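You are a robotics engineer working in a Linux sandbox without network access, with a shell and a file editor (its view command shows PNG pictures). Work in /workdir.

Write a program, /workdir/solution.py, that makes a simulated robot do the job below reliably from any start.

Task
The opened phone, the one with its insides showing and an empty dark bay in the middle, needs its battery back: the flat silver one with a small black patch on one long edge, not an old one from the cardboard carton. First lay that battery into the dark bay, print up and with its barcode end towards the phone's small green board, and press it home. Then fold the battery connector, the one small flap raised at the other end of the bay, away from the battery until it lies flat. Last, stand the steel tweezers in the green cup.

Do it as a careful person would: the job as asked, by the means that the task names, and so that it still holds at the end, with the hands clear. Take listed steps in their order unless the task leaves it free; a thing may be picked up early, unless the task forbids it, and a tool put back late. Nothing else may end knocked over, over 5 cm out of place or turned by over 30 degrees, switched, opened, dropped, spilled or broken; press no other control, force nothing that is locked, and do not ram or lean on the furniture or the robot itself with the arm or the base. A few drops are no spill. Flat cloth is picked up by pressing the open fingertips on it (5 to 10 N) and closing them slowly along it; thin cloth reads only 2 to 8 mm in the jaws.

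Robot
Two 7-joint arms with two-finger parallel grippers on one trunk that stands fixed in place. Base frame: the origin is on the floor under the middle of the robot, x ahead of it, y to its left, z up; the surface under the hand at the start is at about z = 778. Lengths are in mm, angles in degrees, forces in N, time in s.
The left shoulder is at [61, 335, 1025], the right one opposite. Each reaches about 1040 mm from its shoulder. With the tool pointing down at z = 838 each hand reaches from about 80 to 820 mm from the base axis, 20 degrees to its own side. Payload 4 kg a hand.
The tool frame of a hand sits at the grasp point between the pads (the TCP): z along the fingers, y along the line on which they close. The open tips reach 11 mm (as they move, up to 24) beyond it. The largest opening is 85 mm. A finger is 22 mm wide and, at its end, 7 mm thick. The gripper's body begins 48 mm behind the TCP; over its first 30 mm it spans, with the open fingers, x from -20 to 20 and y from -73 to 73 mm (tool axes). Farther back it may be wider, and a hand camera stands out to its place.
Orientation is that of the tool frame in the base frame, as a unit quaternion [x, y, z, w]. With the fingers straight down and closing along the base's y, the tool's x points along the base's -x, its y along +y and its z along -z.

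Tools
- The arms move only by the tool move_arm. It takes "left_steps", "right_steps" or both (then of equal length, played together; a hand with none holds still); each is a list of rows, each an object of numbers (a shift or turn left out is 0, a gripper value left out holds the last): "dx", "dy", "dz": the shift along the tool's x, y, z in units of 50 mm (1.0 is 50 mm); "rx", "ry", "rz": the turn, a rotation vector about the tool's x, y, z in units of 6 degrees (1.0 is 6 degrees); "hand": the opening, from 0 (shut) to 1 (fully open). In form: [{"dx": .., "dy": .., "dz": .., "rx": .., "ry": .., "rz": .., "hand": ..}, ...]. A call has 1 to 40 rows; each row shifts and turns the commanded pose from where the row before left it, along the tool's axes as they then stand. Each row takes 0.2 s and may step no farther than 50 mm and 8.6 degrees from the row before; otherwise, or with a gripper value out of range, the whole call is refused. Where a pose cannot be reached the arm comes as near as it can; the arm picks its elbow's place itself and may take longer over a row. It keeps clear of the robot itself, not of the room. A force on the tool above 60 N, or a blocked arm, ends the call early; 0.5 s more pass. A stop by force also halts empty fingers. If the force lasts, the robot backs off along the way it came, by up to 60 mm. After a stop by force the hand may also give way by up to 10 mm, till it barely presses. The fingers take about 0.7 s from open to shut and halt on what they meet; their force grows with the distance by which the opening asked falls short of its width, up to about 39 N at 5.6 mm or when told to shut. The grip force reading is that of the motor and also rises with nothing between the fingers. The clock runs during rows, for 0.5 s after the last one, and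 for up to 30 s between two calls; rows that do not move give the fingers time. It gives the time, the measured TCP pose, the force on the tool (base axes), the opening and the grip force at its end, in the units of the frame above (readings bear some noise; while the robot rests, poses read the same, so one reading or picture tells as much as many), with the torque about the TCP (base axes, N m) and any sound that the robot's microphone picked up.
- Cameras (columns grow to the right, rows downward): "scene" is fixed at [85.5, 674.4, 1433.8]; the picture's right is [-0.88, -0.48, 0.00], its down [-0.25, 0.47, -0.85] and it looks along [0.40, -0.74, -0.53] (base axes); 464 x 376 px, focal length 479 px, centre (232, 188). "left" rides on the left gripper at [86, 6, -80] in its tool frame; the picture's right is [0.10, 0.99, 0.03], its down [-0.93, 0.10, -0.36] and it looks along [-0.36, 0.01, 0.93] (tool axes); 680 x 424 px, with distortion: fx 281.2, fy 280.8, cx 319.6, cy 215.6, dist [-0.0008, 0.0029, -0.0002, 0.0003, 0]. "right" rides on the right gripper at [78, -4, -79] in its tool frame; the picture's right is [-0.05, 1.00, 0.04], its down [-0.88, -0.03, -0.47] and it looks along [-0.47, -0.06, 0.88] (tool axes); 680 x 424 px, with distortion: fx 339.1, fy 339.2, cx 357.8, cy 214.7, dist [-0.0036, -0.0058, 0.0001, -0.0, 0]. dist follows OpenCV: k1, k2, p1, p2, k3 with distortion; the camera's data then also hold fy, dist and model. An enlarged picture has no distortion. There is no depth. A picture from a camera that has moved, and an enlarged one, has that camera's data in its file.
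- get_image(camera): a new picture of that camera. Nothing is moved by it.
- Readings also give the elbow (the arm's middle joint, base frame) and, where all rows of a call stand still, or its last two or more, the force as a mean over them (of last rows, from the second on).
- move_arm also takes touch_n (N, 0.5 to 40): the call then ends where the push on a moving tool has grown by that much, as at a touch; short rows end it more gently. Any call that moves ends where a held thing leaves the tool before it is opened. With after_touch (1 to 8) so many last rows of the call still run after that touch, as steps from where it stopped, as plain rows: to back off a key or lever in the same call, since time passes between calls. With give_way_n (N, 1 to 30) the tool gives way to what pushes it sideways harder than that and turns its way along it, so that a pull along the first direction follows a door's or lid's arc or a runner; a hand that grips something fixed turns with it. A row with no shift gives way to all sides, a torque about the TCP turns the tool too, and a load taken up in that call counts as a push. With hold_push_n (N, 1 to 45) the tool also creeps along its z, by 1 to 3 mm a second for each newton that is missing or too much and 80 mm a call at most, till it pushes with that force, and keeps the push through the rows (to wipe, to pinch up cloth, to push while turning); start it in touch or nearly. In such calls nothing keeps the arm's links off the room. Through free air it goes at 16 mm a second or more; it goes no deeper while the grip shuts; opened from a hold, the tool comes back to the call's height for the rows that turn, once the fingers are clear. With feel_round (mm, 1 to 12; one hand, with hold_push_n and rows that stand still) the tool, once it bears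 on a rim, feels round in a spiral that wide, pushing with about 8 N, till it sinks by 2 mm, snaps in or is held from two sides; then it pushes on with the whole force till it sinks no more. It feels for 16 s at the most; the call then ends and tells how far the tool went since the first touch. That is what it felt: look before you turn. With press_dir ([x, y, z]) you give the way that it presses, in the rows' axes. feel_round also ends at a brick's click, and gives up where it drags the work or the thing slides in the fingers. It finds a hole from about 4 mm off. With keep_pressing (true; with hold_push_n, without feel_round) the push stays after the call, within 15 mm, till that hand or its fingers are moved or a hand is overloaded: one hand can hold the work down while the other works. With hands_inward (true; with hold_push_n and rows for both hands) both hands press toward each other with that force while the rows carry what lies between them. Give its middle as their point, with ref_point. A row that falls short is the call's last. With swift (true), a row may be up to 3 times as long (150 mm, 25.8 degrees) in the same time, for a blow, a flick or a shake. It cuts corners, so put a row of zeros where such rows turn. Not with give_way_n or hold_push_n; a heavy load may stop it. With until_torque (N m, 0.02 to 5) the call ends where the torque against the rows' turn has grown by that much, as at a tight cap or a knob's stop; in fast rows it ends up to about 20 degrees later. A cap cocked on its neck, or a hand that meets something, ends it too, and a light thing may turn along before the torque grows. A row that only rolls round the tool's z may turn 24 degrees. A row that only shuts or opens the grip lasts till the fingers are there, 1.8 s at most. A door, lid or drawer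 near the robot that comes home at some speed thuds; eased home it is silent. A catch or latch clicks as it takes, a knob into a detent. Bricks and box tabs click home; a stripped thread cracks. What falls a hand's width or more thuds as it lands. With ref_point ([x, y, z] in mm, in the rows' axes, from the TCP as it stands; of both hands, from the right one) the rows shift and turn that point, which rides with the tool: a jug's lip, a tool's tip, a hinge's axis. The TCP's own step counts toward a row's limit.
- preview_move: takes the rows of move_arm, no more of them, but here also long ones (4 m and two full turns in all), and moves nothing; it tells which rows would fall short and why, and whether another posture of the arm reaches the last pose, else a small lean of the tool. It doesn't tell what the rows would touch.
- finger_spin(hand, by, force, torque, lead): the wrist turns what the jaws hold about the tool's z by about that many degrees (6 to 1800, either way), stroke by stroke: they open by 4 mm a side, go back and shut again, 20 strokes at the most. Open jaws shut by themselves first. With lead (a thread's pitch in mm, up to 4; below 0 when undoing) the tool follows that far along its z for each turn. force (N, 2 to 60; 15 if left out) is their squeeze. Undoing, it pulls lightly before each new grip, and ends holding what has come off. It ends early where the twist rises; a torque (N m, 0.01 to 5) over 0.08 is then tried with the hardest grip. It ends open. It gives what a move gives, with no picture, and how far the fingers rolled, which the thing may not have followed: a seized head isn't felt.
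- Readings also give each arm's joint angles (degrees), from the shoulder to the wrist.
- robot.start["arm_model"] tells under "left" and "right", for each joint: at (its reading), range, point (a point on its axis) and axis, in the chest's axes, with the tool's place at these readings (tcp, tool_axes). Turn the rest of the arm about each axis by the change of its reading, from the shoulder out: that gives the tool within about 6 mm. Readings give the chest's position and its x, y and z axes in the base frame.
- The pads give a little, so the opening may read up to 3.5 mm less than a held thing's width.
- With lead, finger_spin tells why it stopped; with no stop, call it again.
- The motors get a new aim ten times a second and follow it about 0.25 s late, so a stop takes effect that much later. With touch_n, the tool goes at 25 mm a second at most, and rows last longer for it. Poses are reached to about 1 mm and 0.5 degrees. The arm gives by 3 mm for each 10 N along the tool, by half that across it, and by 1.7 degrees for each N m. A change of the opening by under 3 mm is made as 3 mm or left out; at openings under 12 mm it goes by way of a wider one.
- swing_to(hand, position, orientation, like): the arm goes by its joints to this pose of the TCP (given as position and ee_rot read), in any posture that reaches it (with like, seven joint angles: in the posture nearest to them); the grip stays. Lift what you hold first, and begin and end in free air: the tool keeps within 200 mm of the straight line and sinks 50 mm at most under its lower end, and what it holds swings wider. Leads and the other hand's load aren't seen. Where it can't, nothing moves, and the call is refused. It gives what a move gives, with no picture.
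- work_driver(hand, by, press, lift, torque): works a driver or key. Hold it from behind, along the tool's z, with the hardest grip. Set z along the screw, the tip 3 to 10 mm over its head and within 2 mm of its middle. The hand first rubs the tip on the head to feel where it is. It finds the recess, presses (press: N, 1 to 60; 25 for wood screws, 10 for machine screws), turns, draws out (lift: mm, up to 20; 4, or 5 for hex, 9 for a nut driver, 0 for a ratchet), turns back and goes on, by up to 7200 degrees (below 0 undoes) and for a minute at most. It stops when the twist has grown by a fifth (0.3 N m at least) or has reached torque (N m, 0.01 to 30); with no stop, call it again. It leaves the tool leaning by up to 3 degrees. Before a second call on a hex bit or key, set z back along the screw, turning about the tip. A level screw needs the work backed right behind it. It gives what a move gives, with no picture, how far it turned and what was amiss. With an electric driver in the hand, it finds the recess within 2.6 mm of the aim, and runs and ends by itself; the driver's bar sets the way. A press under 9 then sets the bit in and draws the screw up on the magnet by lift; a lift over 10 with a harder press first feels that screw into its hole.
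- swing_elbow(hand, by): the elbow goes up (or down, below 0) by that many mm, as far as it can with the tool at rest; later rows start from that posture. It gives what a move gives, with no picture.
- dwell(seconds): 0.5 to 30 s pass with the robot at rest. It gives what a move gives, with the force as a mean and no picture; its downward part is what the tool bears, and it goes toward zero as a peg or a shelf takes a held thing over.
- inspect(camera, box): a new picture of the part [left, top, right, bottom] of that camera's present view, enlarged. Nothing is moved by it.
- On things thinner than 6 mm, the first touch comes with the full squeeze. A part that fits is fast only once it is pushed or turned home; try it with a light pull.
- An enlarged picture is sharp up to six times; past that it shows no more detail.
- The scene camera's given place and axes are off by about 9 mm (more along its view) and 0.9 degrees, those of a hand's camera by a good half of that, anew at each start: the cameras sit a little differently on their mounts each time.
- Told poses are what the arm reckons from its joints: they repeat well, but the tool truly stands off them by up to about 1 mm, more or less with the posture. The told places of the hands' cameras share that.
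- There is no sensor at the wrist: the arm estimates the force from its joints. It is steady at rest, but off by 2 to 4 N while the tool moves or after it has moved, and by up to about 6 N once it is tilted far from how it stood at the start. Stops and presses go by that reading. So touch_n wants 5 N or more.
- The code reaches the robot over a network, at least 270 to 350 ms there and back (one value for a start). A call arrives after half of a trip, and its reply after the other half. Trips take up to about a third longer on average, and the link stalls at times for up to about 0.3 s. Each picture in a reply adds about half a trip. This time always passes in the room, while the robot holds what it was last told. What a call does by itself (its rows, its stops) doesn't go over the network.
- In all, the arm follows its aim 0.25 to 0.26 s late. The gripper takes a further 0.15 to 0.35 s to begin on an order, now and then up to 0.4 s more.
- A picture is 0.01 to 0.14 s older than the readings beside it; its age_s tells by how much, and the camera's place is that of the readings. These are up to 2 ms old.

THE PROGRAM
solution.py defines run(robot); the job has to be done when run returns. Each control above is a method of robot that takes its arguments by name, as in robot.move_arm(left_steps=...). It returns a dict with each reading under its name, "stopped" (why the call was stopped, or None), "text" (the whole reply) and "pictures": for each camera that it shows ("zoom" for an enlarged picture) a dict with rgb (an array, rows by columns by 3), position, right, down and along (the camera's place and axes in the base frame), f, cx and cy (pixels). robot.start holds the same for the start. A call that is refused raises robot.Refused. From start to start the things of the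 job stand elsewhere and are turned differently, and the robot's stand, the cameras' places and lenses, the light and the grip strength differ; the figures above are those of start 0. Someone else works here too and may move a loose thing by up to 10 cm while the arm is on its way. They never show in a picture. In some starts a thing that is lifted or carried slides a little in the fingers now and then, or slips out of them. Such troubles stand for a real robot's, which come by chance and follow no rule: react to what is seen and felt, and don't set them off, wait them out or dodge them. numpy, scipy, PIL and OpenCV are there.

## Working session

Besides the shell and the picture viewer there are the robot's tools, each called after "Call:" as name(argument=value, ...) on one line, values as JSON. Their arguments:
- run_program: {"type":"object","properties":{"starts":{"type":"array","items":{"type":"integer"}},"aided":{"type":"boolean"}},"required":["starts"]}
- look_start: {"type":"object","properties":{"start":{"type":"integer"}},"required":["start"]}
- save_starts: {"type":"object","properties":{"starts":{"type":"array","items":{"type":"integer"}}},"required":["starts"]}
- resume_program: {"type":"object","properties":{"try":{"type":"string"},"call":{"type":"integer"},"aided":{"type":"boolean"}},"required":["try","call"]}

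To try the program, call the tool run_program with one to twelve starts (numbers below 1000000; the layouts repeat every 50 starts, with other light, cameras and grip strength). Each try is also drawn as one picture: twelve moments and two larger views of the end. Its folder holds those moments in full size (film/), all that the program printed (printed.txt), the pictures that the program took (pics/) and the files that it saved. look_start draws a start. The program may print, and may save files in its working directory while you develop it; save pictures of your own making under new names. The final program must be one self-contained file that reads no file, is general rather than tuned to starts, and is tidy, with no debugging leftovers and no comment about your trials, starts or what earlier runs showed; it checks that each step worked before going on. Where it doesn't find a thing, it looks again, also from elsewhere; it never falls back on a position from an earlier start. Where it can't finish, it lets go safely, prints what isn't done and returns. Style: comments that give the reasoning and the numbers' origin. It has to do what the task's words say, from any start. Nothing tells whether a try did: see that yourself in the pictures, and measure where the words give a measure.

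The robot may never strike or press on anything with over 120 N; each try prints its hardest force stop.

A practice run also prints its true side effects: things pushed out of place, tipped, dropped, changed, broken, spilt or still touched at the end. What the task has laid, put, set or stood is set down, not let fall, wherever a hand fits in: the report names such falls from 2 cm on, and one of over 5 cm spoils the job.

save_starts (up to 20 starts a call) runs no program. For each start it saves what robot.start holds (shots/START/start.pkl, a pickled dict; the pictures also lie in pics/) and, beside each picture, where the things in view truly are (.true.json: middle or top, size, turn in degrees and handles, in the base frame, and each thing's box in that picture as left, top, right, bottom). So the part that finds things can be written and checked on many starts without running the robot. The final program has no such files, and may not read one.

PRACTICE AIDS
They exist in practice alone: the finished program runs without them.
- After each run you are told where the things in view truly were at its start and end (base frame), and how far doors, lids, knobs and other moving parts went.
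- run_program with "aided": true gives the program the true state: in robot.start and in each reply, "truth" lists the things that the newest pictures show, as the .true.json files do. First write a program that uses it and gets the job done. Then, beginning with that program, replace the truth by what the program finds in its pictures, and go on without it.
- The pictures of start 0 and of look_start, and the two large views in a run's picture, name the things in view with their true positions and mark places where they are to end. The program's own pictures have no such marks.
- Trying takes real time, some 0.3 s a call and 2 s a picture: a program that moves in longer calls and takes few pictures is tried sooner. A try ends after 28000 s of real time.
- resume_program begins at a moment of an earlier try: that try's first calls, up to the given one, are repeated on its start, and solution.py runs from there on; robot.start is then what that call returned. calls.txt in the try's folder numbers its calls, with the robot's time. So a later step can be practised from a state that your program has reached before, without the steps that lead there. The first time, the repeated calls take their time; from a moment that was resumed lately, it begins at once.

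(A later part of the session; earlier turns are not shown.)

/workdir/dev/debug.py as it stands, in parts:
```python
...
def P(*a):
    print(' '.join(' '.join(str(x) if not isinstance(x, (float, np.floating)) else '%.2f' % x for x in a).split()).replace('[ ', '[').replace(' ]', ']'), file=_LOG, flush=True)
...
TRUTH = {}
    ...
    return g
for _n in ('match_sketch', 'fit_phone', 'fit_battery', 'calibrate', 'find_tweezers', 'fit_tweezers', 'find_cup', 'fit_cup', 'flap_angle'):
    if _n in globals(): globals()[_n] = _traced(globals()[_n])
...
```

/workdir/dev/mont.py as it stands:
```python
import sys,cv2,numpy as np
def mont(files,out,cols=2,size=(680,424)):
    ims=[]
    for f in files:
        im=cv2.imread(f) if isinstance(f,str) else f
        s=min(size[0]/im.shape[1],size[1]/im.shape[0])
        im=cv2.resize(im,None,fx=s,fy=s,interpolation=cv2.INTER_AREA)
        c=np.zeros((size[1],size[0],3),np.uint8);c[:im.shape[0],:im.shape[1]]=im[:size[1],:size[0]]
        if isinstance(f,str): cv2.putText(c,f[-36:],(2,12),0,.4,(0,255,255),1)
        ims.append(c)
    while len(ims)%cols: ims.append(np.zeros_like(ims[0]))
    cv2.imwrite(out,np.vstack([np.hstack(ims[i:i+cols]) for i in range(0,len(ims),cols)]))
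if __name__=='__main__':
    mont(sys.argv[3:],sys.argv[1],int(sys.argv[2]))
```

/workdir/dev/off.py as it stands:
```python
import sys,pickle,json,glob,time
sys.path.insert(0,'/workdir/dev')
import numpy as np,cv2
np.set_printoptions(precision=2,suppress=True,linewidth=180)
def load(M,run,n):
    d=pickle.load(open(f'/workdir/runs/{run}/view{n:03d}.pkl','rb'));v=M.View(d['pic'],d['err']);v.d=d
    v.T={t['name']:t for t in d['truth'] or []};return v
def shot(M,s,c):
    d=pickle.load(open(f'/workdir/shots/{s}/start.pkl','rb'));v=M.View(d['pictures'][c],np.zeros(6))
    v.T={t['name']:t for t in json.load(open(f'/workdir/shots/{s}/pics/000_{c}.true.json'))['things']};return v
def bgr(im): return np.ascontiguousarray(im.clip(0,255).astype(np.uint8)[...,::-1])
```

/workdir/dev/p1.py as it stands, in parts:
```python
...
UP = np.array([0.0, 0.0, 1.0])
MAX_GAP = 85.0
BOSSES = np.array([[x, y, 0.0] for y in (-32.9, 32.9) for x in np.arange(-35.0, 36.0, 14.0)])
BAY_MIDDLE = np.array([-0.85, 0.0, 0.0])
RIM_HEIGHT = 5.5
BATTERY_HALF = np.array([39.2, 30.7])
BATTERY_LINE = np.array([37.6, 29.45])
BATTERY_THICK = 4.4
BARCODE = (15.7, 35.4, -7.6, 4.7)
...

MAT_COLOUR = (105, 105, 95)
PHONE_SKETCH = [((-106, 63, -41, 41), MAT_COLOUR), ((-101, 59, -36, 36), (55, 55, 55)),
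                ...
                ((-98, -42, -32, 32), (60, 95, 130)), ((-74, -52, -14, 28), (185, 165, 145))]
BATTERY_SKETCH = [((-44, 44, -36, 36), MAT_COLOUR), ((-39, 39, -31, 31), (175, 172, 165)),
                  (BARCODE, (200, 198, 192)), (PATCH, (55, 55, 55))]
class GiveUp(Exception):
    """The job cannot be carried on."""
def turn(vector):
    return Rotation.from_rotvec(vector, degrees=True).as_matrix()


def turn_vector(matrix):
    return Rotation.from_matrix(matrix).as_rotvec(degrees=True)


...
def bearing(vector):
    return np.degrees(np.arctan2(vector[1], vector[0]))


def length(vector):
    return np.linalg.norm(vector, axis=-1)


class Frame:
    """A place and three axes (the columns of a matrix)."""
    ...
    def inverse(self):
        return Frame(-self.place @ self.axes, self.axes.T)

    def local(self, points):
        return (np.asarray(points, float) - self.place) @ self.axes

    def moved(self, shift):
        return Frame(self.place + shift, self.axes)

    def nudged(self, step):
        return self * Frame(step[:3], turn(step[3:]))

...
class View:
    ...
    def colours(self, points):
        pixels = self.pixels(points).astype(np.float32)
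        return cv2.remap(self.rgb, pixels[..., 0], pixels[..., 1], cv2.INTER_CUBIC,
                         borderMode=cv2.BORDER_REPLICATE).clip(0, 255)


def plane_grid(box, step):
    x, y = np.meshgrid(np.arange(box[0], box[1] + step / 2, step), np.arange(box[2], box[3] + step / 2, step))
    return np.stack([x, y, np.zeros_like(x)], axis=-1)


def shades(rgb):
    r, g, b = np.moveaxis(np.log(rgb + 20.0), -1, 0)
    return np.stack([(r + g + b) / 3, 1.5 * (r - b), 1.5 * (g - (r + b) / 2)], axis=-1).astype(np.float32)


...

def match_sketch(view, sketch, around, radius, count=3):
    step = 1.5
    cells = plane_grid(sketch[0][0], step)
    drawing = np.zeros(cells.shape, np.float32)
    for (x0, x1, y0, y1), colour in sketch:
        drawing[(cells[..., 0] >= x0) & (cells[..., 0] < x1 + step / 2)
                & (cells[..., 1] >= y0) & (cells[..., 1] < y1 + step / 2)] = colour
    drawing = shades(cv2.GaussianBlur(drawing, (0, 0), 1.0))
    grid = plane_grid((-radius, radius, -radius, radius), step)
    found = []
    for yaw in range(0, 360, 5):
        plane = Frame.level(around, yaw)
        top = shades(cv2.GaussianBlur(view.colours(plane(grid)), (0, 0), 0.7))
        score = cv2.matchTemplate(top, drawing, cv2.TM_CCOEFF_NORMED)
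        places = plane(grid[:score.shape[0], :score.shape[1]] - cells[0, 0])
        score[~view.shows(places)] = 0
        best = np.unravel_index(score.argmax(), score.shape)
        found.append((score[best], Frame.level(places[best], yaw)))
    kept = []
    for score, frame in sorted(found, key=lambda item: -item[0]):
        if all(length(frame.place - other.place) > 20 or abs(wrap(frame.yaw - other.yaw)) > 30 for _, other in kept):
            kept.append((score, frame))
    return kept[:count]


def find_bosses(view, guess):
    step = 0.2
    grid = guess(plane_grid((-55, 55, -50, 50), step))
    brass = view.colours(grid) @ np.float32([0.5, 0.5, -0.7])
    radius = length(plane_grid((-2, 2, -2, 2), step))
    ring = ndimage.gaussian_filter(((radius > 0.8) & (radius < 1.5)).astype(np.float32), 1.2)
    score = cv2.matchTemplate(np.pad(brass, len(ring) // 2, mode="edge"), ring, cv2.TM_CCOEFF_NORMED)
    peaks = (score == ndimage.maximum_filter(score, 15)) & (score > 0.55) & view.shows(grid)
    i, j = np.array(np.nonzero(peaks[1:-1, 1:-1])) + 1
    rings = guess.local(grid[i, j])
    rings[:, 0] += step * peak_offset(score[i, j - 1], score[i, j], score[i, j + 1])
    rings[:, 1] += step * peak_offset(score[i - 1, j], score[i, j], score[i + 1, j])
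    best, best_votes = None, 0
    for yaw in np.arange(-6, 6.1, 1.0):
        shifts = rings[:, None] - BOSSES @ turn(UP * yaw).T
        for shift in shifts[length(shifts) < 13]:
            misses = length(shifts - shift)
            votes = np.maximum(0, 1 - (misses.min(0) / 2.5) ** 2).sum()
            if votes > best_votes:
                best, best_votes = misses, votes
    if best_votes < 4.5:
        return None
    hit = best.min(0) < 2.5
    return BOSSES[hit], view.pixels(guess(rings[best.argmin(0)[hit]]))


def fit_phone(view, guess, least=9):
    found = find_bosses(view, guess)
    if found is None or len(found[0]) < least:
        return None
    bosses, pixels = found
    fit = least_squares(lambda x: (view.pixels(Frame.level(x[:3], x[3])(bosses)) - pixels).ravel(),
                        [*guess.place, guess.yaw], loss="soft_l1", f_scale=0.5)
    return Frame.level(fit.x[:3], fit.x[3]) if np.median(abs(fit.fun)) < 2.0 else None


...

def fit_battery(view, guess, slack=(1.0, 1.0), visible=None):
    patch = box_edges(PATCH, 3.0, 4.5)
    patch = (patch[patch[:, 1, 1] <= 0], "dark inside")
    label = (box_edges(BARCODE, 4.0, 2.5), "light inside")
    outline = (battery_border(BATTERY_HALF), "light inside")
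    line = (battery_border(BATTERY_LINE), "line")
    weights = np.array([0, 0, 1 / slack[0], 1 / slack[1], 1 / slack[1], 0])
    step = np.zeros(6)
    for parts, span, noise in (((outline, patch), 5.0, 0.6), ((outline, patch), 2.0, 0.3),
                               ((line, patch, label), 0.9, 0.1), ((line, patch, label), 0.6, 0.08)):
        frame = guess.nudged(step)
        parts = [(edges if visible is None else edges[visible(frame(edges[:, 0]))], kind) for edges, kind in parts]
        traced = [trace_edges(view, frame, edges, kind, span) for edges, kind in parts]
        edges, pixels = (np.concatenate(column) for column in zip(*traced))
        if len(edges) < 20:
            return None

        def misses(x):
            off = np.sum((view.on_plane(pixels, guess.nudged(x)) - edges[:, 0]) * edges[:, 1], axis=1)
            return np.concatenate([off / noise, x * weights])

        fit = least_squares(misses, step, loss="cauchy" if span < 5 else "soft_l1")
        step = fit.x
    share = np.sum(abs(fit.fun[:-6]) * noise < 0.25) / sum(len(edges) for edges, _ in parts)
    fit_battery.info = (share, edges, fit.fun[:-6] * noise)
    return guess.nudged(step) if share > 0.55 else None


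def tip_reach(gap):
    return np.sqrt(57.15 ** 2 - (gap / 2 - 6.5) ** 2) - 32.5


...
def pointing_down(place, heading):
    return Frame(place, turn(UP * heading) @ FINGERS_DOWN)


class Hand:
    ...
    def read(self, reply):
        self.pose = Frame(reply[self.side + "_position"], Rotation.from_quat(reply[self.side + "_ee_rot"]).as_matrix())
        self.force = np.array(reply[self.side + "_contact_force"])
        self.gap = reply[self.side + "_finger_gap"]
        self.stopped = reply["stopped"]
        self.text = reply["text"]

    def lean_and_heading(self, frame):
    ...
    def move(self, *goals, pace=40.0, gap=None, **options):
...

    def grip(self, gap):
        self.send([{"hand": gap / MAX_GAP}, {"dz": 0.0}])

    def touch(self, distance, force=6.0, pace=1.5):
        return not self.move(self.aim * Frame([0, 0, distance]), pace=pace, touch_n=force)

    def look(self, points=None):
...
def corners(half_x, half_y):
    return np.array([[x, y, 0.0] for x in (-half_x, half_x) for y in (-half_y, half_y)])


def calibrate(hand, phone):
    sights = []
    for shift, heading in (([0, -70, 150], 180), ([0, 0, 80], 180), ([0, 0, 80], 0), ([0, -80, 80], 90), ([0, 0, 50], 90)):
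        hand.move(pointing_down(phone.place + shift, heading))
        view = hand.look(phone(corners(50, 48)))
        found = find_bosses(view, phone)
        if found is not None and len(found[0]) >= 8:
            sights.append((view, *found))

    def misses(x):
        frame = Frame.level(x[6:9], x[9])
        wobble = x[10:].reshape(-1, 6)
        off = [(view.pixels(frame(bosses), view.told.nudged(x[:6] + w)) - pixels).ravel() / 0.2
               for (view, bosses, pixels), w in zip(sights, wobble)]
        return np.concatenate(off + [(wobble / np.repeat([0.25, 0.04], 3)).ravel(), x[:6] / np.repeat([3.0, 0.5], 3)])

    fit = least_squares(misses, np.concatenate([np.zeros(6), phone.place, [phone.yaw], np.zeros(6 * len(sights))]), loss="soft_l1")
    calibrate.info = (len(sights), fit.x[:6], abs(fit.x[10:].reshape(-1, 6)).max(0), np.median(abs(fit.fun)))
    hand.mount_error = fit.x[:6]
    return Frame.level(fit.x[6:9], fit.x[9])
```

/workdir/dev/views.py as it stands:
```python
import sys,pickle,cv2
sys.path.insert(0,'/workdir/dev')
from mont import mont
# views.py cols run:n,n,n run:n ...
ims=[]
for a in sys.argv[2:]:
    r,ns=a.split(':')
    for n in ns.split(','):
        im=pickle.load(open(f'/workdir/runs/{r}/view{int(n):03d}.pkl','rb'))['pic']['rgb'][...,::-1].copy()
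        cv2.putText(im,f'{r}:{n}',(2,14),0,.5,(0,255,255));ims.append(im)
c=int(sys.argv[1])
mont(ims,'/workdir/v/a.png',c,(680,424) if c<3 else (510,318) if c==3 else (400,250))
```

```bash
cd /workdir; python3 - <<'E'
s=open('dev/p1.py').read()
def rep(a,b):
    global s
    assert s.count(a)==1,(a,s.count(a));s=s.replace(a,b)
rep('BAY_MIDDLE = np.array([-0.85, 0.0, 0.0])\nRIM_HEIGHT = 5.5','SEAT = np.array([-1.0, 0.0, 1.8])\nRIM_HEIGHT = 5.6\nMAT_THICK = 3.0\nBENCH_Z = 778.0')
rep('BATTERY_THICK = 4.4','BATTERY_THICK = 4.3\nBATTERY_GAP = 61.9')
a=s.index('MAT_COLOUR =');b=s.index('BATTERY_SKETCH =')
s=s[:a]+'''MAT_COLOUR = (105, 106, 100)
PHONE_SKETCH = [((-106, 63, -41, 41), MAT_COLOUR), ((-101, 59, -36, 36), (98, 96, 99)),
                ((41, 57, -33, 33), (90, 125, 85)), ((-98, -42, -32, 32), (80, 110, 145)),
                ((-74, -52, -14, 28), (185, 170, 150)), ((-73, -64, 0, 20), (220, 150, 110))]
'''+s[b:]
rep('def shades(rgb):','def shades(rgb, lightness):')
rep('[(r + g + b) / 3, 1.5 * (r - b), 1.5 *','[lightness * (r + g + b) / 3, 1.5 * (r - b), 2.5 *')
rep('around, radius, count=3):','around, radius, lightness, count=4):')
rep('(0, 0), 1.0))','(0, 0), 1.0), lightness)');rep('(0, 0), 0.7))','(0, 0), 0.7), lightness)')
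rep('def find_bosses(view, guess):','def find_bosses(view, guess, doubt):')
rep('plane_grid((-55, 55, -50, 50), step)','plane_grid(np.array([-1, 1, -1, 1]) * (42 + doubt), step)')
rep('length(shifts) < 13','length(shifts) < doubt')
rep('def fit_phone(view, guess, least=9):\n    found = find_bosses(view, guess)','def fit_phone(view, guess, doubt, least):\n    found = find_bosses(view, guess, doubt)')
rep(', slack=(1.0, 1.0), visible=None):',', slack=(3.0, 4.0)):')
rep("        parts = [(edges if visible is None else edges[visible(frame(edges[:, 0]))], kind) for edges, kind in parts]\n","")
rep("    fit_battery.info = (share, edges, fit.fun[:-6] * noise)\n","")
rep('        self.text = reply["text"]\n','        self.squeeze = reply[self.side + "_finger_force"]\n        self.heard = " ".join(line for line in reply["text"].splitlines() if line.startswith("heard"))\n')
rep('''    def grip(self, gap):''','''    def settle(self, goal, within, tries=6):
        for _ in range(tries):
            shift = goal.place - self.pose.place
            twist = turn_vector(goal.axes @ self.pose.axes.T)
            if max(abs(shift)) < within and abs(twist[2]) < within:
                break
            if not self.move(Frame(self.aim.place + 0.8 * shift, turn(0.8 * twist) @ self.aim.axes), pace=3.0):
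                break

    def grip(self, gap):''')
s=s[:s.index('def calibrate(')]
s+='''def fit_mount(sights, phone):
    def misses(x):
        frame = Frame.level(x[6:9], x[9])
        wobble = x[10:].reshape(-1, 6)
        off = [(view.pixels(frame(bosses), view.told.nudged(x[:6] + w)) - pixels).ravel() / 0.2
               for (view, bosses, pixels), w in zip(sights, wobble)]
        return np.concatenate(off + [(wobble / np.repeat([0.25, 0.04], 3)).ravel(), x[:6] / np.repeat([3.0, 0.5], 3)])

    first = np.concatenate([np.zeros(6), phone.place, [phone.yaw], np.zeros(6 * len(sights))])
    x = least_squares(misses, least_squares(misses, first).x, loss="soft_l1").x
    if abs(x[10:].reshape(-1, 6)[:, :3]).max() > 1.5:
        return None
    return x[:6], Frame.level(x[6:9], x[9])


def green_end_ahead(view, phone):
    ahead, behind = (np.median(shades(view.colours(phone(plane_grid((x, x + 6, -28, 16), 1.0))), 0), axis=(0, 1)).sum()
                     for x in (43, -50))
    return ahead > behind
'''
open('dev/p1.py','w').write(s)
E
cat > dev/p2.py <<'E'


class Job:
    def __init__(self, robot):
        self.robot = robot
        self.left, self.right = Hand(robot, "left"), Hand(robot, "right")
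        self.hand = self.right
        self.phone = None

    @property
    def mat_z(self):
        return self.phone.place[2] - RIM_HEIGHT

    def rise(self, height, **options):
        hand = self.hand
        if hand.aim.place[2] < BENCH_Z + height:
            hand.move(Frame([*hand.aim.place[:2], BENCH_Z + height], hand.aim.axes), **options)

    def park(self, hand):
        side = 1 if hand is self.left else -1
        hand.move(Frame([*hand.aim.place[:2], max(hand.aim.place[2], 1080)], hand.aim.axes),
                  pointing_down([380, 450 * side, 1150], 180 + 30 * side))

    def surveys(self):
        for x, y, heading in ((440, 30, 180), (430, 30, 90), (520, -80, 180), (420, 130, 180), (400, -60, 0)):
            self.rise(150)
            self.hand.move(pointing_down([x, y, BENCH_Z + 250], heading))
            yield self.hand.look(), np.array([x, y, 0.0])

    def search_phone(self):
        rim = BENCH_Z + MAT_THICK + RIM_HEIGHT if self.phone is None else self.phone.place[2]
        for view, below in self.surveys():
            for _, guess in match_sketch(view, PHONE_SKETCH, below + UP * rim, 280, lightness=0.0):
                close = self.hand.look(guess(corners(68, 58)))
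                phone = fit_phone(close, guess, doubt=25, least=11)
                if phone is not None:
                    self.phone = phone if green_end_ahead(close, phone) else Frame.level(phone.place, phone.yaw + 180)
                    return
        raise GiveUp("the opened phone was not found")

    def calibrate(self):
        hand = self.hand
        for _ in range(3):
            self.search_phone()
            sights = []
            inward = -np.sign(self.phone.place[1])
            for aside, height, heading in ((70, 150, 180), (0, 80, 180), (0, 80, 0), (80, 80, 90), (0, 50, 90)):
                hand.move(pointing_down(self.phone.place + [0, aside * inward, height], heading * np.sign(hand.mid_heading)))
                view = hand.look(self.phone(corners(50, 48)))
                found = find_bosses(view, self.phone, doubt=16)
                if found is not None and len(found[0]) >= 11:
                    sights.append((view, *found))
            fit = fit_mount(sights, self.phone) if len(sights) >= 4 and sights[-1][0] is view else None
            if fit is None:
                continue
            hand.mount_error, self.phone = fit
            hand.move(pointing_down(self.phone([0, 0, tip_reach(BATTERY_GAP) + 14]), self.phone.yaw + 180), gap=BATTERY_GAP)
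            if not hand.touch(32) or not self.see_phone():
                continue
            error = hand.pose.place[2] - tip_reach(hand.gap) - self.phone.place[2]
            hand.mount_error[:3] -= error * hand.mount.axes[2]
            self.phone = self.phone.moved(UP * error)
            hand.move(hand.aim.moved(UP * 40))
            return
        raise GiveUp("the hand's camera could not be calibrated on the phone")

    def see_phone(self, view=None):
        phone = fit_phone(view or self.hand.look(self.phone(corners(46, 40))), self.phone, doubt=6.5, least=6)
        if phone is not None:
            self.phone = phone
        return phone is not None

    def locate_battery(self):
        hand = self.hand
        for view, below in self.surveys():
            for _, guess in match_sketch(view, BATTERY_SKETCH, below + UP * (self.mat_z + BATTERY_THICK + 2), 260, lightness=1.0):
                battery = fit_battery(hand.look(guess(corners(52, 44))), guess)
                if battery is not None:
                    return battery
        raise GiveUp("the new battery was not found")

    def see_battery(self, guess):
        return fit_battery(self.hand.look(guess(corners(46, 39))), guess)

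    def holds_battery(self):
        return abs(self.hand.gap - BATTERY_GAP) < 2.0 and self.hand.squeeze > 6

    def pick_battery(self, battery):
        hand = self.hand
        opening = 68.0
        for height in (45, 9):
            hand.move(battery * pointing_down([0, 0, tip_reach(opening) + height], 180), gap=opening)
            battery = self.see_battery(battery)
            if battery is None:
                return None
        hand.move(battery * pointing_down([0, 0, tip_reach(opening) + 2], 180), pace=5)
        hand.touch(14)
        depth = tip_reach(hand.gap) - battery.local(hand.pose.place)[2]
        if depth < 2.5:
            return None
        hand.move(hand.aim * Frame([0, 0, -0.6 - max(0.0, depth - BATTERY_THICK - 0.5)]), pace=3)
        hand.grip(BATTERY_GAP - 2.8)
        if not self.holds_battery():
            return None
        held = hand.pose.inverse() * battery
        held.place[1] = 0.0
        lift = max(self.mat_z + BATTERY_THICK + 18 - battery.place[2], 8.0)
        hand.move(hand.aim.moved(UP * lift), pace=6)
        return held if self.holds_battery() else None

    def lay_battery(self, held):
        hand = self.hand

        def over_bay(ahead, clear):
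            tool = self.phone * Frame([SEAT[0] + ahead, 0, BATTERY_THICK + clear]) * held.inverse()
            lowest = tool(corners(9, 38) + UP * tip_reach(BATTERY_GAP))[:, 2].min() - self.phone.place[2]
            return tool.moved(UP * max(0.0, clear - lowest))

        goal = over_bay(6, 12)
        hand.move(Frame(hand.aim.place, goal.axes), goal, pace=15)
        for attempt in range(7):
            if not self.holds_battery():
                return
            view = hand.look(self.phone(corners(50, 40)))
            if not self.see_phone(view):
                raise GiveUp("phone moved")
            battery = fit_battery(view, hand.pose * held)
            if battery is None:
                raise GiveUp("battery not seen in hand")
            held = hand.pose.inverse() * battery
            miss = self.phone.local(battery(corners(*BATTERY_HALF))) - corners(*BATTERY_HALF) - SEAT
            if attempt and abs(miss[:, :2]).max() < 0.25 + 0.05 * attempt:
                break
            if not attempt:
                hand.move(over_bay(4, 10), over_bay(4, 1.8), over_bay(0, 1.2), pace=4)
            hand.settle(over_bay(0, 0.8), within=0.21)
        hand.grip(68.0)

    def seat_offset(self):
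        hand = self.hand
        hand.move(hand.aim.moved(UP * 30), pace=15)
        hand.grip(MAX_GAP)
        view = hand.look(self.phone(corners(50, 42)))
        self.see_phone(view)
        battery = fit_battery(view, self.phone * Frame(SEAT))
        return None if battery is None else Frame(-SEAT) * self.phone.inverse() * battery

    def press(self, forces, sound, least=0):
        heard = False
        for force in forces:
            self.hand.touch(8 + force, force)
            heard = heard or sound in self.hand.heard
            if heard and force >= least:
                break
        return heard

    def seat_battery(self):
        hand = self.hand
        for _ in range(6):
            held = self.pick_battery(self.locate_battery())
            if held is None:
                hand.grip(72.0)
                continue
            self.lay_battery(held)
            offset = self.seat_offset()
            P('offset', offset)
            if offset is None or abs(offset(corners(*BATTERY_HALF)) - corners(*BATTERY_HALF)).max() > 1.2:
                raise GiveUp("not in the bay")
            hand.move(self.phone * pointing_down(SEAT + UP * (tip_reach(0) + 5), 270), gap=0.0, pace=5)
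            self.press((8, 16, 24, 32, 40), "snap", least=16)
            P('top', hand.pose.place[2] - tip_reach(0) - self.phone.place[2])
            P('offset', self.seat_offset())
            return

    def fold_connector(self):
        hand = self.hand
        tips = tip_reach(0) + 3.8
        hand.look(self.phone(corners(15, 15) + [-44, 22, 4]))
        start, end = (self.phone * pointing_down([x, 22, tips], 270) for x in (-27, -50))
        hand.move(start.moved(UP * 12), gap=0.0, pace=8)
        hand.move(start, pace=4)
        hand.settle(start, 0.6)
        hand.move(hand.aim.moved(end.place - start.place), pace=2)
        hand.settle(end, 0.6)
        self.press((6, 10, 14, 18), "click")
        P('top', hand.pose.place[2] - tip_reach(0) - self.phone.place[2])
        P('offset', self.seat_offset())
        hand.look(self.phone(corners(15, 15) + [-44, 22, 4]))

    def stand_tweezers(self):
        hand = self.hand
        next(self.surveys())
        T = TRUTH['steel tweezers']
        tw = Frame.level([*T['centre'][:2], self.mat_z], T['yaw'] - 2.5) * Frame([-65.5, -3, 0])
        hand.look(tw(corners(85, 40) + [65, 0, 0]))
        hand.move(Frame([600, -70, 1050], turn([0, -20, 0]) @ pointing_down([0, 0, 0], 180).axes))
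        hand.look()
        cup = np.array([*TRUTH['green cup']['centre'][:2], self.mat_z - MAT_THICK])
        hand.look(np.concatenate([cup + corners(45, 45), cup + corners(45, 45) + UP * 70]))
        for height in (90, 40):
            hand.move(tw * pointing_down([25 + height / 2, 0, height + 12], 180))
            hand.look(tw(corners(80, 25) + [65, 0, 5]))
        hand.move(tw * pointing_down([25, 0, tip_reach(24) + 15], 180), gap=24, pace=10)
        hand.look()
        hand.touch(25, pace=2.5);P('mat', hand.pose.place[2] - tip_reach(hand.gap) - self.mat_z)
        hand.move(hand.aim.moved(UP * 1.0))
        hand.grip(0.0)
        hand.move(hand.aim.moved(UP * 45), pace=12)
        hand.look()
        azimuth = bearing(cup - [61, -335, 0])
        level = pointing_down([0, 0, 0], azimuth).axes
        axes = turn(-72 * turn(UP * azimuth)[:, 1]) @ level
        tips = np.array([-106, 0, 22.0])
        out = turn(UP * azimuth)[:, 0]

        def tips_at(ahead, height):
            return Frame(cup + out * ahead + UP * height - axes @ tips, axes)

        hand.move(Frame([560, 0, 950], hand.aim.axes), Frame([560, 0, 950], level), pace=25)
        hand.move(tips_at(-140, 110), pace=20)
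        hand.look()
        cup = np.array([*TRUTH['green cup']['centre'][:2], self.mat_z - MAT_THICK])
        hand.move(tips_at(2, 90), pace=20)
        hand.look()
        hand.move(tips_at(-8, 14), pace=8)
        hand.move(tips_at(-8, -6), pace=1.5, touch_n=5);P('tips', hand.pose(tips) - cup)
        hand.grip(30.0)
        hand.move(hand.aim * Frame([15, 0, -70]), pace=15)
        hand.move(tips_at(-140, 110), gap=MAX_GAP)
        hand.look(np.concatenate([cup + corners(65, 65), cup + corners(65, 65) + UP * 130]))
        P(TRUTH['steel tweezers']);P(TRUTH['green cup'])


def run(robot):
    job = Job(robot)
    try:
        job.park(job.left)
        job.calibrate()
        job.seat_battery()
        job.fold_connector()
        job.stand_tweezers()
    except GiveUp as reason:
        print("Not done:", reason)
E
sed -i "s/'calibrate', 'find_tw/'fit_mount', 'find_tw/" dev/debug.py; cat dev/p1.py dev/p2.py dev/debug.py > solution.py
```

```text
(no output)
```

Call:
run_program(starts=[4,5,9], aided=true)

```text
start 4: the program ran to its end; ended at 125 s after 64 calls; force stops 0; side effects: battery is still touched; picture: runs/011_start4/film.png
truly, at the start (base frame, mm): opened phone middle [420.0, 60.0, 779.0], turned -93.0 degrees; battery connector middle [444.0, 79.0, 787.0], turned to 88.1 degrees (shut 0.0, open 100.0); steel tweezers middle [443.0, -110.0, 781.0], turned 8.0 degrees; green cup middle [862.0, -46.0, 808.0], turned 19.0 degrees; taped camera module middle [409.0, 263.0, 893.0], turned -1.0 degrees; soldering iron middle [341.0, -281.0, 847.0], turned -175.0 degrees; blue sticker middle [361.0, 267.0, 862.0], turned -1.0 degrees; lens sticker strip middle [457.0, 265.0, 857.0], turned -1.0 degrees; green display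 box middle [513.0, 329.0, 887.0], turned -91.0 degrees; carded battery middle [508.0, 403.0, 938.0], turned -141.0 degrees; flat black brush middle [451.0, -235.0, 787.0], turned 20.0 degrees; cleaning toothbrush middle [431.0, -197.0, 785.0], turned -3.0 degrees; pink precision screwdriver middle [440.0, -172.0, 783.0], turned 178.0 degrees; grey precision screwdriver middle [415.0, -152.0, 784.0], turned -172.0 degrees; old battery middle [430.0, -326.0, 802.0], turned -1.0 degrees; soldering iron stand middle [376.0, -277.0, 814.0], turned -93.0 degrees
truly, at the end (base frame, mm): opened phone middle [420.0, 60.0, 779.0], turned -93.0 degrees; battery connector middle [444.0, 79.0, 787.0], turned to 88.1 degrees (shut 0.0, open 100.0); steel tweezers middle [443.0, -110.0, 781.0], turned 8.0 degrees; green cup middle [862.0, -46.0, 808.0], turned 19.0 degrees; phone battery middle [418.0, 33.0, 795.0], turned -93.0 degrees; display connector middle [414.0, 86.0, 781.0], turned to -0.0 degrees (shut 0.0, open 100.0); phone power key middle [384.0, 80.0, 780.0], slid to -0.0 (shut 0.0, open 1.0); main board middle [423.0, 109.0, 780.0], turned -91.0 degrees; phone volume key middle [385.0, 107.0, 780.0], slid to -0.0 (shut 0.0, open 1.0); tiny screw middle [488.0, -9.0, 778.0], turned -10.0 degrees; silicone repair mat middle [500.0, -10.0, 776.0], turned -91.0 degrees; tiny screw middle [497.0, -22.0, 779.0], turned -123.0 degrees; tiny screw middle [504.0, -13.0, 779.0], turned -63.0 degrees; sim tray middle [517.0, 12.0, 779.0], turned -76.0 degrees; phone back cover middle [519.0, 24.0, 778.0], turned -93.0 degrees; tiny screw middle [508.0, -18.0, 779.0], turned -54.0 degrees
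truly, parts that move: battery connector turns from 0 (shut) to 100 (open) degrees: 88.1 at the start, 88.1 to 88.1 on the way, 88.1 at the end; grey screwdriver swivel cap turns from 0 (shut) to 360 (open) degrees: 0 at the start, 0 to 0 on the way, 0 at the end; display connector turns from 0 (shut) to 100 (open) degrees: -0 at the start, -0 to -0 on the way, -0 at the end; phone power key slides from 0 (shut) to 1 (open) mm: -0 at the start, -0 to -0 on the way, -0 at the end; phone volume key slides from 0 (shut) to 1 (open) mm: -0 at the start, -0 to -0 on the way, -0 at the end; steel tweezers leg turns from 0 (shut) to 5 (open) degrees: -0 at the start, -0 to -0 on the way, -0 at the end; pink screwdriver swivel cap turns from 0 (shut) to 360 (open) degrees: 0.1 at the start, 0.1 to 0.1 on the way, 0.1 at the end
Not done: phone moved

start 5: the program ran to its end; ended at 74 s after 36 calls; force stops 0; side effects: battery is still touched; picture: runs/011_start5/film.png
truly, at the start (base frame, mm): opened phone middle [454.0, 145.0, 777.0], turned -90.0 degrees; battery connector middle [476.0, 164.0, 785.0], turned to 93.5 degrees (shut 0.0, open 100.0); steel tweezers middle [495.0, -27.0, 778.0], turned 16.0 degrees; green cup middle [981.0, -18.0, 806.0], turned 68.0 degrees; taped camera module middle [432.0, 347.0, 891.0], turned 2.0 degrees; carded battery middle [525.0, 488.0, 936.0], turned -119.0 degrees; blue sticker middle [384.0, 349.0, 860.0], turned 2.0 degrees; green display box middle [533.0, 418.0, 888.0], turned -88.0 degrees; lens sticker strip middle [480.0, 351.0, 854.0], turned 2.0 degrees; soldering iron middle [391.0, -199.0, 845.0], turned -172.0 degrees; green display box middle [533.0, 418.0, 846.0], turned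 -88.0 degrees; green display box middle [533.0, 419.0, 805.0], turned -88.0 degrees; screen protector pack middle [546.0, 310.0, 784.0], turned -87.0 degrees; pry card middle [431.0, 249.0, 774.0], turned -8.0 degrees; old battery middle [482.0, -240.0, 800.0], turned 2.0 degrees; old battery middle [485.0, -245.0, 800.0], turned 2.0 degrees
truly, at the end (base frame, mm): opened phone middle [454.0, 145.0, 777.0], turned -90.0 degrees; battery connector middle [476.0, 164.0, 785.0], turned to 93.5 degrees (shut 0.0, open 100.0); steel tweezers middle [495.0, -27.0, 778.0], turned 16.0 degrees; green cup middle [981.0, -18.0, 806.0], turned 68.0 degrees; phone battery middle [453.0, 119.0, 793.0], turned -91.0 degrees; display connector middle [446.0, 171.0, 779.0], turned to -0.0 degrees (shut 0.0, open 100.0); phone power key middle [416.0, 163.0, 778.0], slid to -0.0 (shut 0.0, open 1.0); main board middle [454.0, 194.0, 778.0], turned -89.0 degrees; phone volume key middle [416.0, 190.0, 778.0], slid to -0.0 (shut 0.0, open 1.0); silicone repair mat middle [536.0, 79.0, 774.0], turned -88.0 degrees; tiny screw middle [535.0, 67.0, 776.0], turned -120.0 degrees; tiny screw middle [541.0, 76.0, 777.0], turned -60.0 degrees; sim tray middle [553.0, 102.0, 777.0], turned -73.0 degrees; phone back cover middle [554.0, 113.0, 776.0], turned -90.0 degrees; tiny screw middle [545.0, 71.0, 777.0], turned -51.0 degrees; tiny screw middle [545.0, 65.0, 777.0], turned -109.0 degrees
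truly, parts that move: battery connector turns from 0 (shut) to 100 (open) degrees: 93.5 at the start, 93.5 to 93.5 on the way, 93.5 at the end; steel tweezers leg turns from 0 (shut) to 5 (open) degrees: -0 at the start, -0 to -0 on the way, -0 at the end; grey screwdriver swivel cap turns from 0 (shut) to 360 (open) degrees: 0 at the start, 0 to 0 on the way, 0 at the end; phone power key slides from 0 (shut) to 1 (open) mm: -0 at the start, -0 to -0 on the way, -0 at the end; display connector turns from 0 (shut) to 100 (open) degrees: -0 at the start, -0 to -0 on the way, -0 at the end; phone volume key slides from 0 (shut) to 1 (open) mm: -0 at the start, -0 to -0 on the way, -0 at the end; pink screwdriver swivel cap turns from 0 (shut) to 360 (open) degrees: 0.1 at the start, 0.1 to 0.1 on the way, 0.1 at the end
Not done: phone moved

start 9: the program ran to its end; ended at 73 s after 35 calls; force stops 0; side effects: battery is still touched; picture: runs/011_start9/film.png
truly, at the start (base frame, mm): opened phone middle [479.0, 91.0, 780.0], turned -95.0 degrees; battery connector middle [503.0, 109.0, 788.0], turned to 88.6 degrees (shut 0.0, open 100.0); steel tweezers middle [505.0, -76.0, 782.0], turned 13.0 degrees; green cup middle [902.0, -317.0, 809.0], turned 169.0 degrees; soldering iron middle [387.0, -246.0, 848.0], turned -177.0 degrees; taped camera module middle [474.0, 294.0, 894.0], turned -3.0 degrees; blue sticker middle [427.0, 300.0, 864.0], turned -3.0 degrees; lens sticker strip middle [523.0, 294.0, 858.0], turned -3.0 degrees; soldering iron stand middle [422.0, -244.0, 815.0], turned -95.0 degrees; flat black brush middle [499.0, -204.0, 788.0], turned 18.0 degrees; cleaning toothbrush middle [480.0, -166.0, 786.0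], turned -5.0 degrees; grey precision screwdriver middle [466.0, -121.0, 786.0], turned -174.0 degrees; scrap circuit board middle [456.0, -210.0, 778.0], turned -94.0 degrees; old battery middle [474.0, -295.0, 803.0], turned -3.0 degrees; pink precision screwdriver middle [490.0, -141.0, 784.0], turned 176.0 degrees; charging port board middle [426.0, -216.0, 775.0], turned -93.0 degrees
truly, at the end (base frame, mm): opened phone middle [479.0, 91.0, 780.0], turned -95.0 degrees; battery connector middle [503.0, 109.0, 788.0], turned to 88.6 degrees (shut 0.0, open 100.0); steel tweezers middle [505.0, -76.0, 782.0], turned 13.0 degrees; green cup middle [902.0, -317.0, 809.0], turned 169.0 degrees; phone battery middle [475.0, 64.0, 797.0], turned -96.0 degrees; display connector middle [473.0, 118.0, 782.0], turned to -0.0 degrees (shut 0.0, open 100.0); phone power key middle [443.0, 113.0, 781.0], slid to -0.0 (shut 0.0, open 1.0); main board middle [484.0, 140.0, 781.0], turned -94.0 degrees; phone volume key middle [445.0, 139.0, 781.0], slid to -0.0 (shut 0.0, open 1.0); tiny screw middle [544.0, 19.0, 779.0], turned -12.0 degrees; silicone repair mat middle [555.0, 19.0, 777.0], turned -93.0 degrees; tiny screw middle [549.0, 4.0, 780.0], turned -136.0 degrees; tiny screw middle [553.0, 7.0, 780.0], turned -125.0 degrees; tiny screw middle [560.0, 15.0, 780.0], turned -65.0 degrees; sim tray middle [574.0, 40.0, 780.0], turned -78.0 degrees; phone back cover middle [576.0, 51.0, 779.0], turned -95.0 degrees
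truly, parts that move: battery connector turns from 0 (shut) to 100 (open) degrees: 88.6 at the start, 88.6 to 88.6 on the way, 88.6 at the end; phone power key slides from 0 (shut) to 1 (open) mm: -0 at the start, -0 to -0 on the way, -0 at the end; display connector turns from 0 (shut) to 100 (open) degrees: -0 at the start, -0 to -0 on the way, -0 at the end; phone volume key slides from 0 (shut) to 1 (open) mm: -0 at the start, -0 to -0 on the way, -0 at the end; steel tweezers leg turns from 0 (shut) to 5 (open) degrees: -0 at the start, -0 to -0 on the way, -0 at the end; grey screwdriver swivel cap turns from 0 (shut) to 360 (open) degrees: 0 at the start, 0 to 0 on the way, 0 at the end; pink screwdriver swivel cap turns from 0 (shut) to 360 (open) degrees: 0.1 at the start, 0.1 to 0.1 on the way, 0.1 at the end
Not done: phone moved
```

```bash
cd /workdir; dev/lg 011_start4 170 | grep -v "^#.*g 85"; python3 dev/views.py 3 011_start4:64 011_start5:36 011_start9:35
```

```text
match_sketch view5 -> [(0.49, <407.41 41.89 786.60 y-95.00 t0.00>), (0.46, <508.04 -5.83 786.60 y-15.00 t0.00>), (0.45, <742.15 -1.05 786.60 y40.00 t0.00>), (0.44, <610.8
fit_phone view6 <407.41 41.89 786.60 y-95.00 t0.00> -> <411.03 41.79 782.16 y-93.20 t0.00>
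match_sketch view19 -> [(0.49, <412.50 42.00 782.16 y-90.00 t0.00>), (0.46, <510.94 -6.61 782.16 y-15.00 t0.00>), (0.45, <748.49 -1.60 782.16 y40.00 t0.00>), (0.45, <617.
fit_phone view20 <412.50 42.00 782.16 y-90.00 t0.00> -> <411.23 41.83 782.19 y-93.18 t0.00>
match_sketch view33 -> [(0.49, <412.50 42.00 782.19 y-90.00 t0.00>), (0.46, <510.91 0.23 782.19 y-10.00 t0.00>), (0.45, <748.49 -1.60 782.19 y40.00 t0.00>), (0.45, <618.0
fit_phone view34 <412.50 42.00 782.19 y-90.00 t0.00> -> <411.30 41.80 782.28 y-93.16 t0.00>
fit_mount <411.30 41.80 782.28 y-93.16 t0.00> -> (array([-0.07, 3.92, 1.5 , -0.82, -0.21, -0.07]), <419.25 39.48 784.32 y-93.15 t0.00>)
#45 r t82 [419.3, 38.1, 818.0] F [-2.0, -0.1, 0.4] g 62.40 0.00
#46 r t86 [419.6, 38.9, 800.0] F [-1.1, -0.2, 1.5] g 62.40 0.10 stopped in row 15 (right hand): TOUCH's li
fit_phone view47 <419.25 39.48 784.32 y-93.15 t0.00> -> <419.24 39.60 784.19 y-93.14 t0.00>
#48 r t87 [418.8, 38.4, 840.2] F [0.3, 1.5, 0.3] g 62.40 0.10
#49 r t89 [419.1, 38.5, 928.3] F [-0.6, -0.2, -1.1] g 62.40 0.10
#50 r t93 [440.2, 28.9, 1027.1] F [-1.3, -0.5, -2.0] g 62.40 0.00
match_sketch view51 -> [(0.88, <404.50 -64.50 781.66 y90.00 t0.00>), (0.55, <417.69 -64.41 781.66 y-95.00 t0.00>), (0.45, <612.40 187.94 781.66 y-115.00 t0.00>), (0.45, <
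fit_battery view52 <404.50 -64.50 781.66 y90.00 t0.00> -> <405.65 -65.00 780.23 y86.79 t0.15>
#53 r t104 [404.6, -65.8, 843.1] F [0.1, -0.2, 1.2] g 67.90 0.10
#54 r t105 [404.8, -65.7, 843.4] F [-0.2, 0.2, 1.4] g 68.40 0.00
fit_battery view55 <405.65 -65.00 780.23 y86.79 t0.15> -> <405.33 -66.49 780.11 y86.80 t0.29>
#56 r t107 [404.4, -68.1, 807.0] F [-1.5, 0.8, 1.1] g 67.90 0.00
fit_battery view57 <405.33 -66.49 780.11 y86.80 t0.29> -> <405.40 -66.67 779.95 y86.76 t0.31>
#58 r t109 [404.9, -67.7, 800.1] F [-0.6, -0.5, 1.8] g 67.90 0.00
#59 r t112 [404.5, -68.3, 792.6] F [-1.6, 0.0, 1.8] g 68.40 0.30 stopped in row 9 (right hand): TOUCH's lin
#60 r t113 [404.5, -68.3, 792.6] F [-1.9, -0.4, 1.7] g 68.40 0.10
#61 r t115 [405.3, -67.7, 794.4] F [-1.0, -0.2, 3.6] g 61.90 11.50
#62 r t117 [404.5, -67.6, 810.2] F [0.9, -0.6, -0.9] g 61.90 18.60
#63 r t125 [418.4, 35.0, 811.4] F [-0.1, 0.2, -0.6] g 61.90 18.20
fit_phone view64 <419.24 39.60 780.96 y-93.14 t0.00> -> None
```

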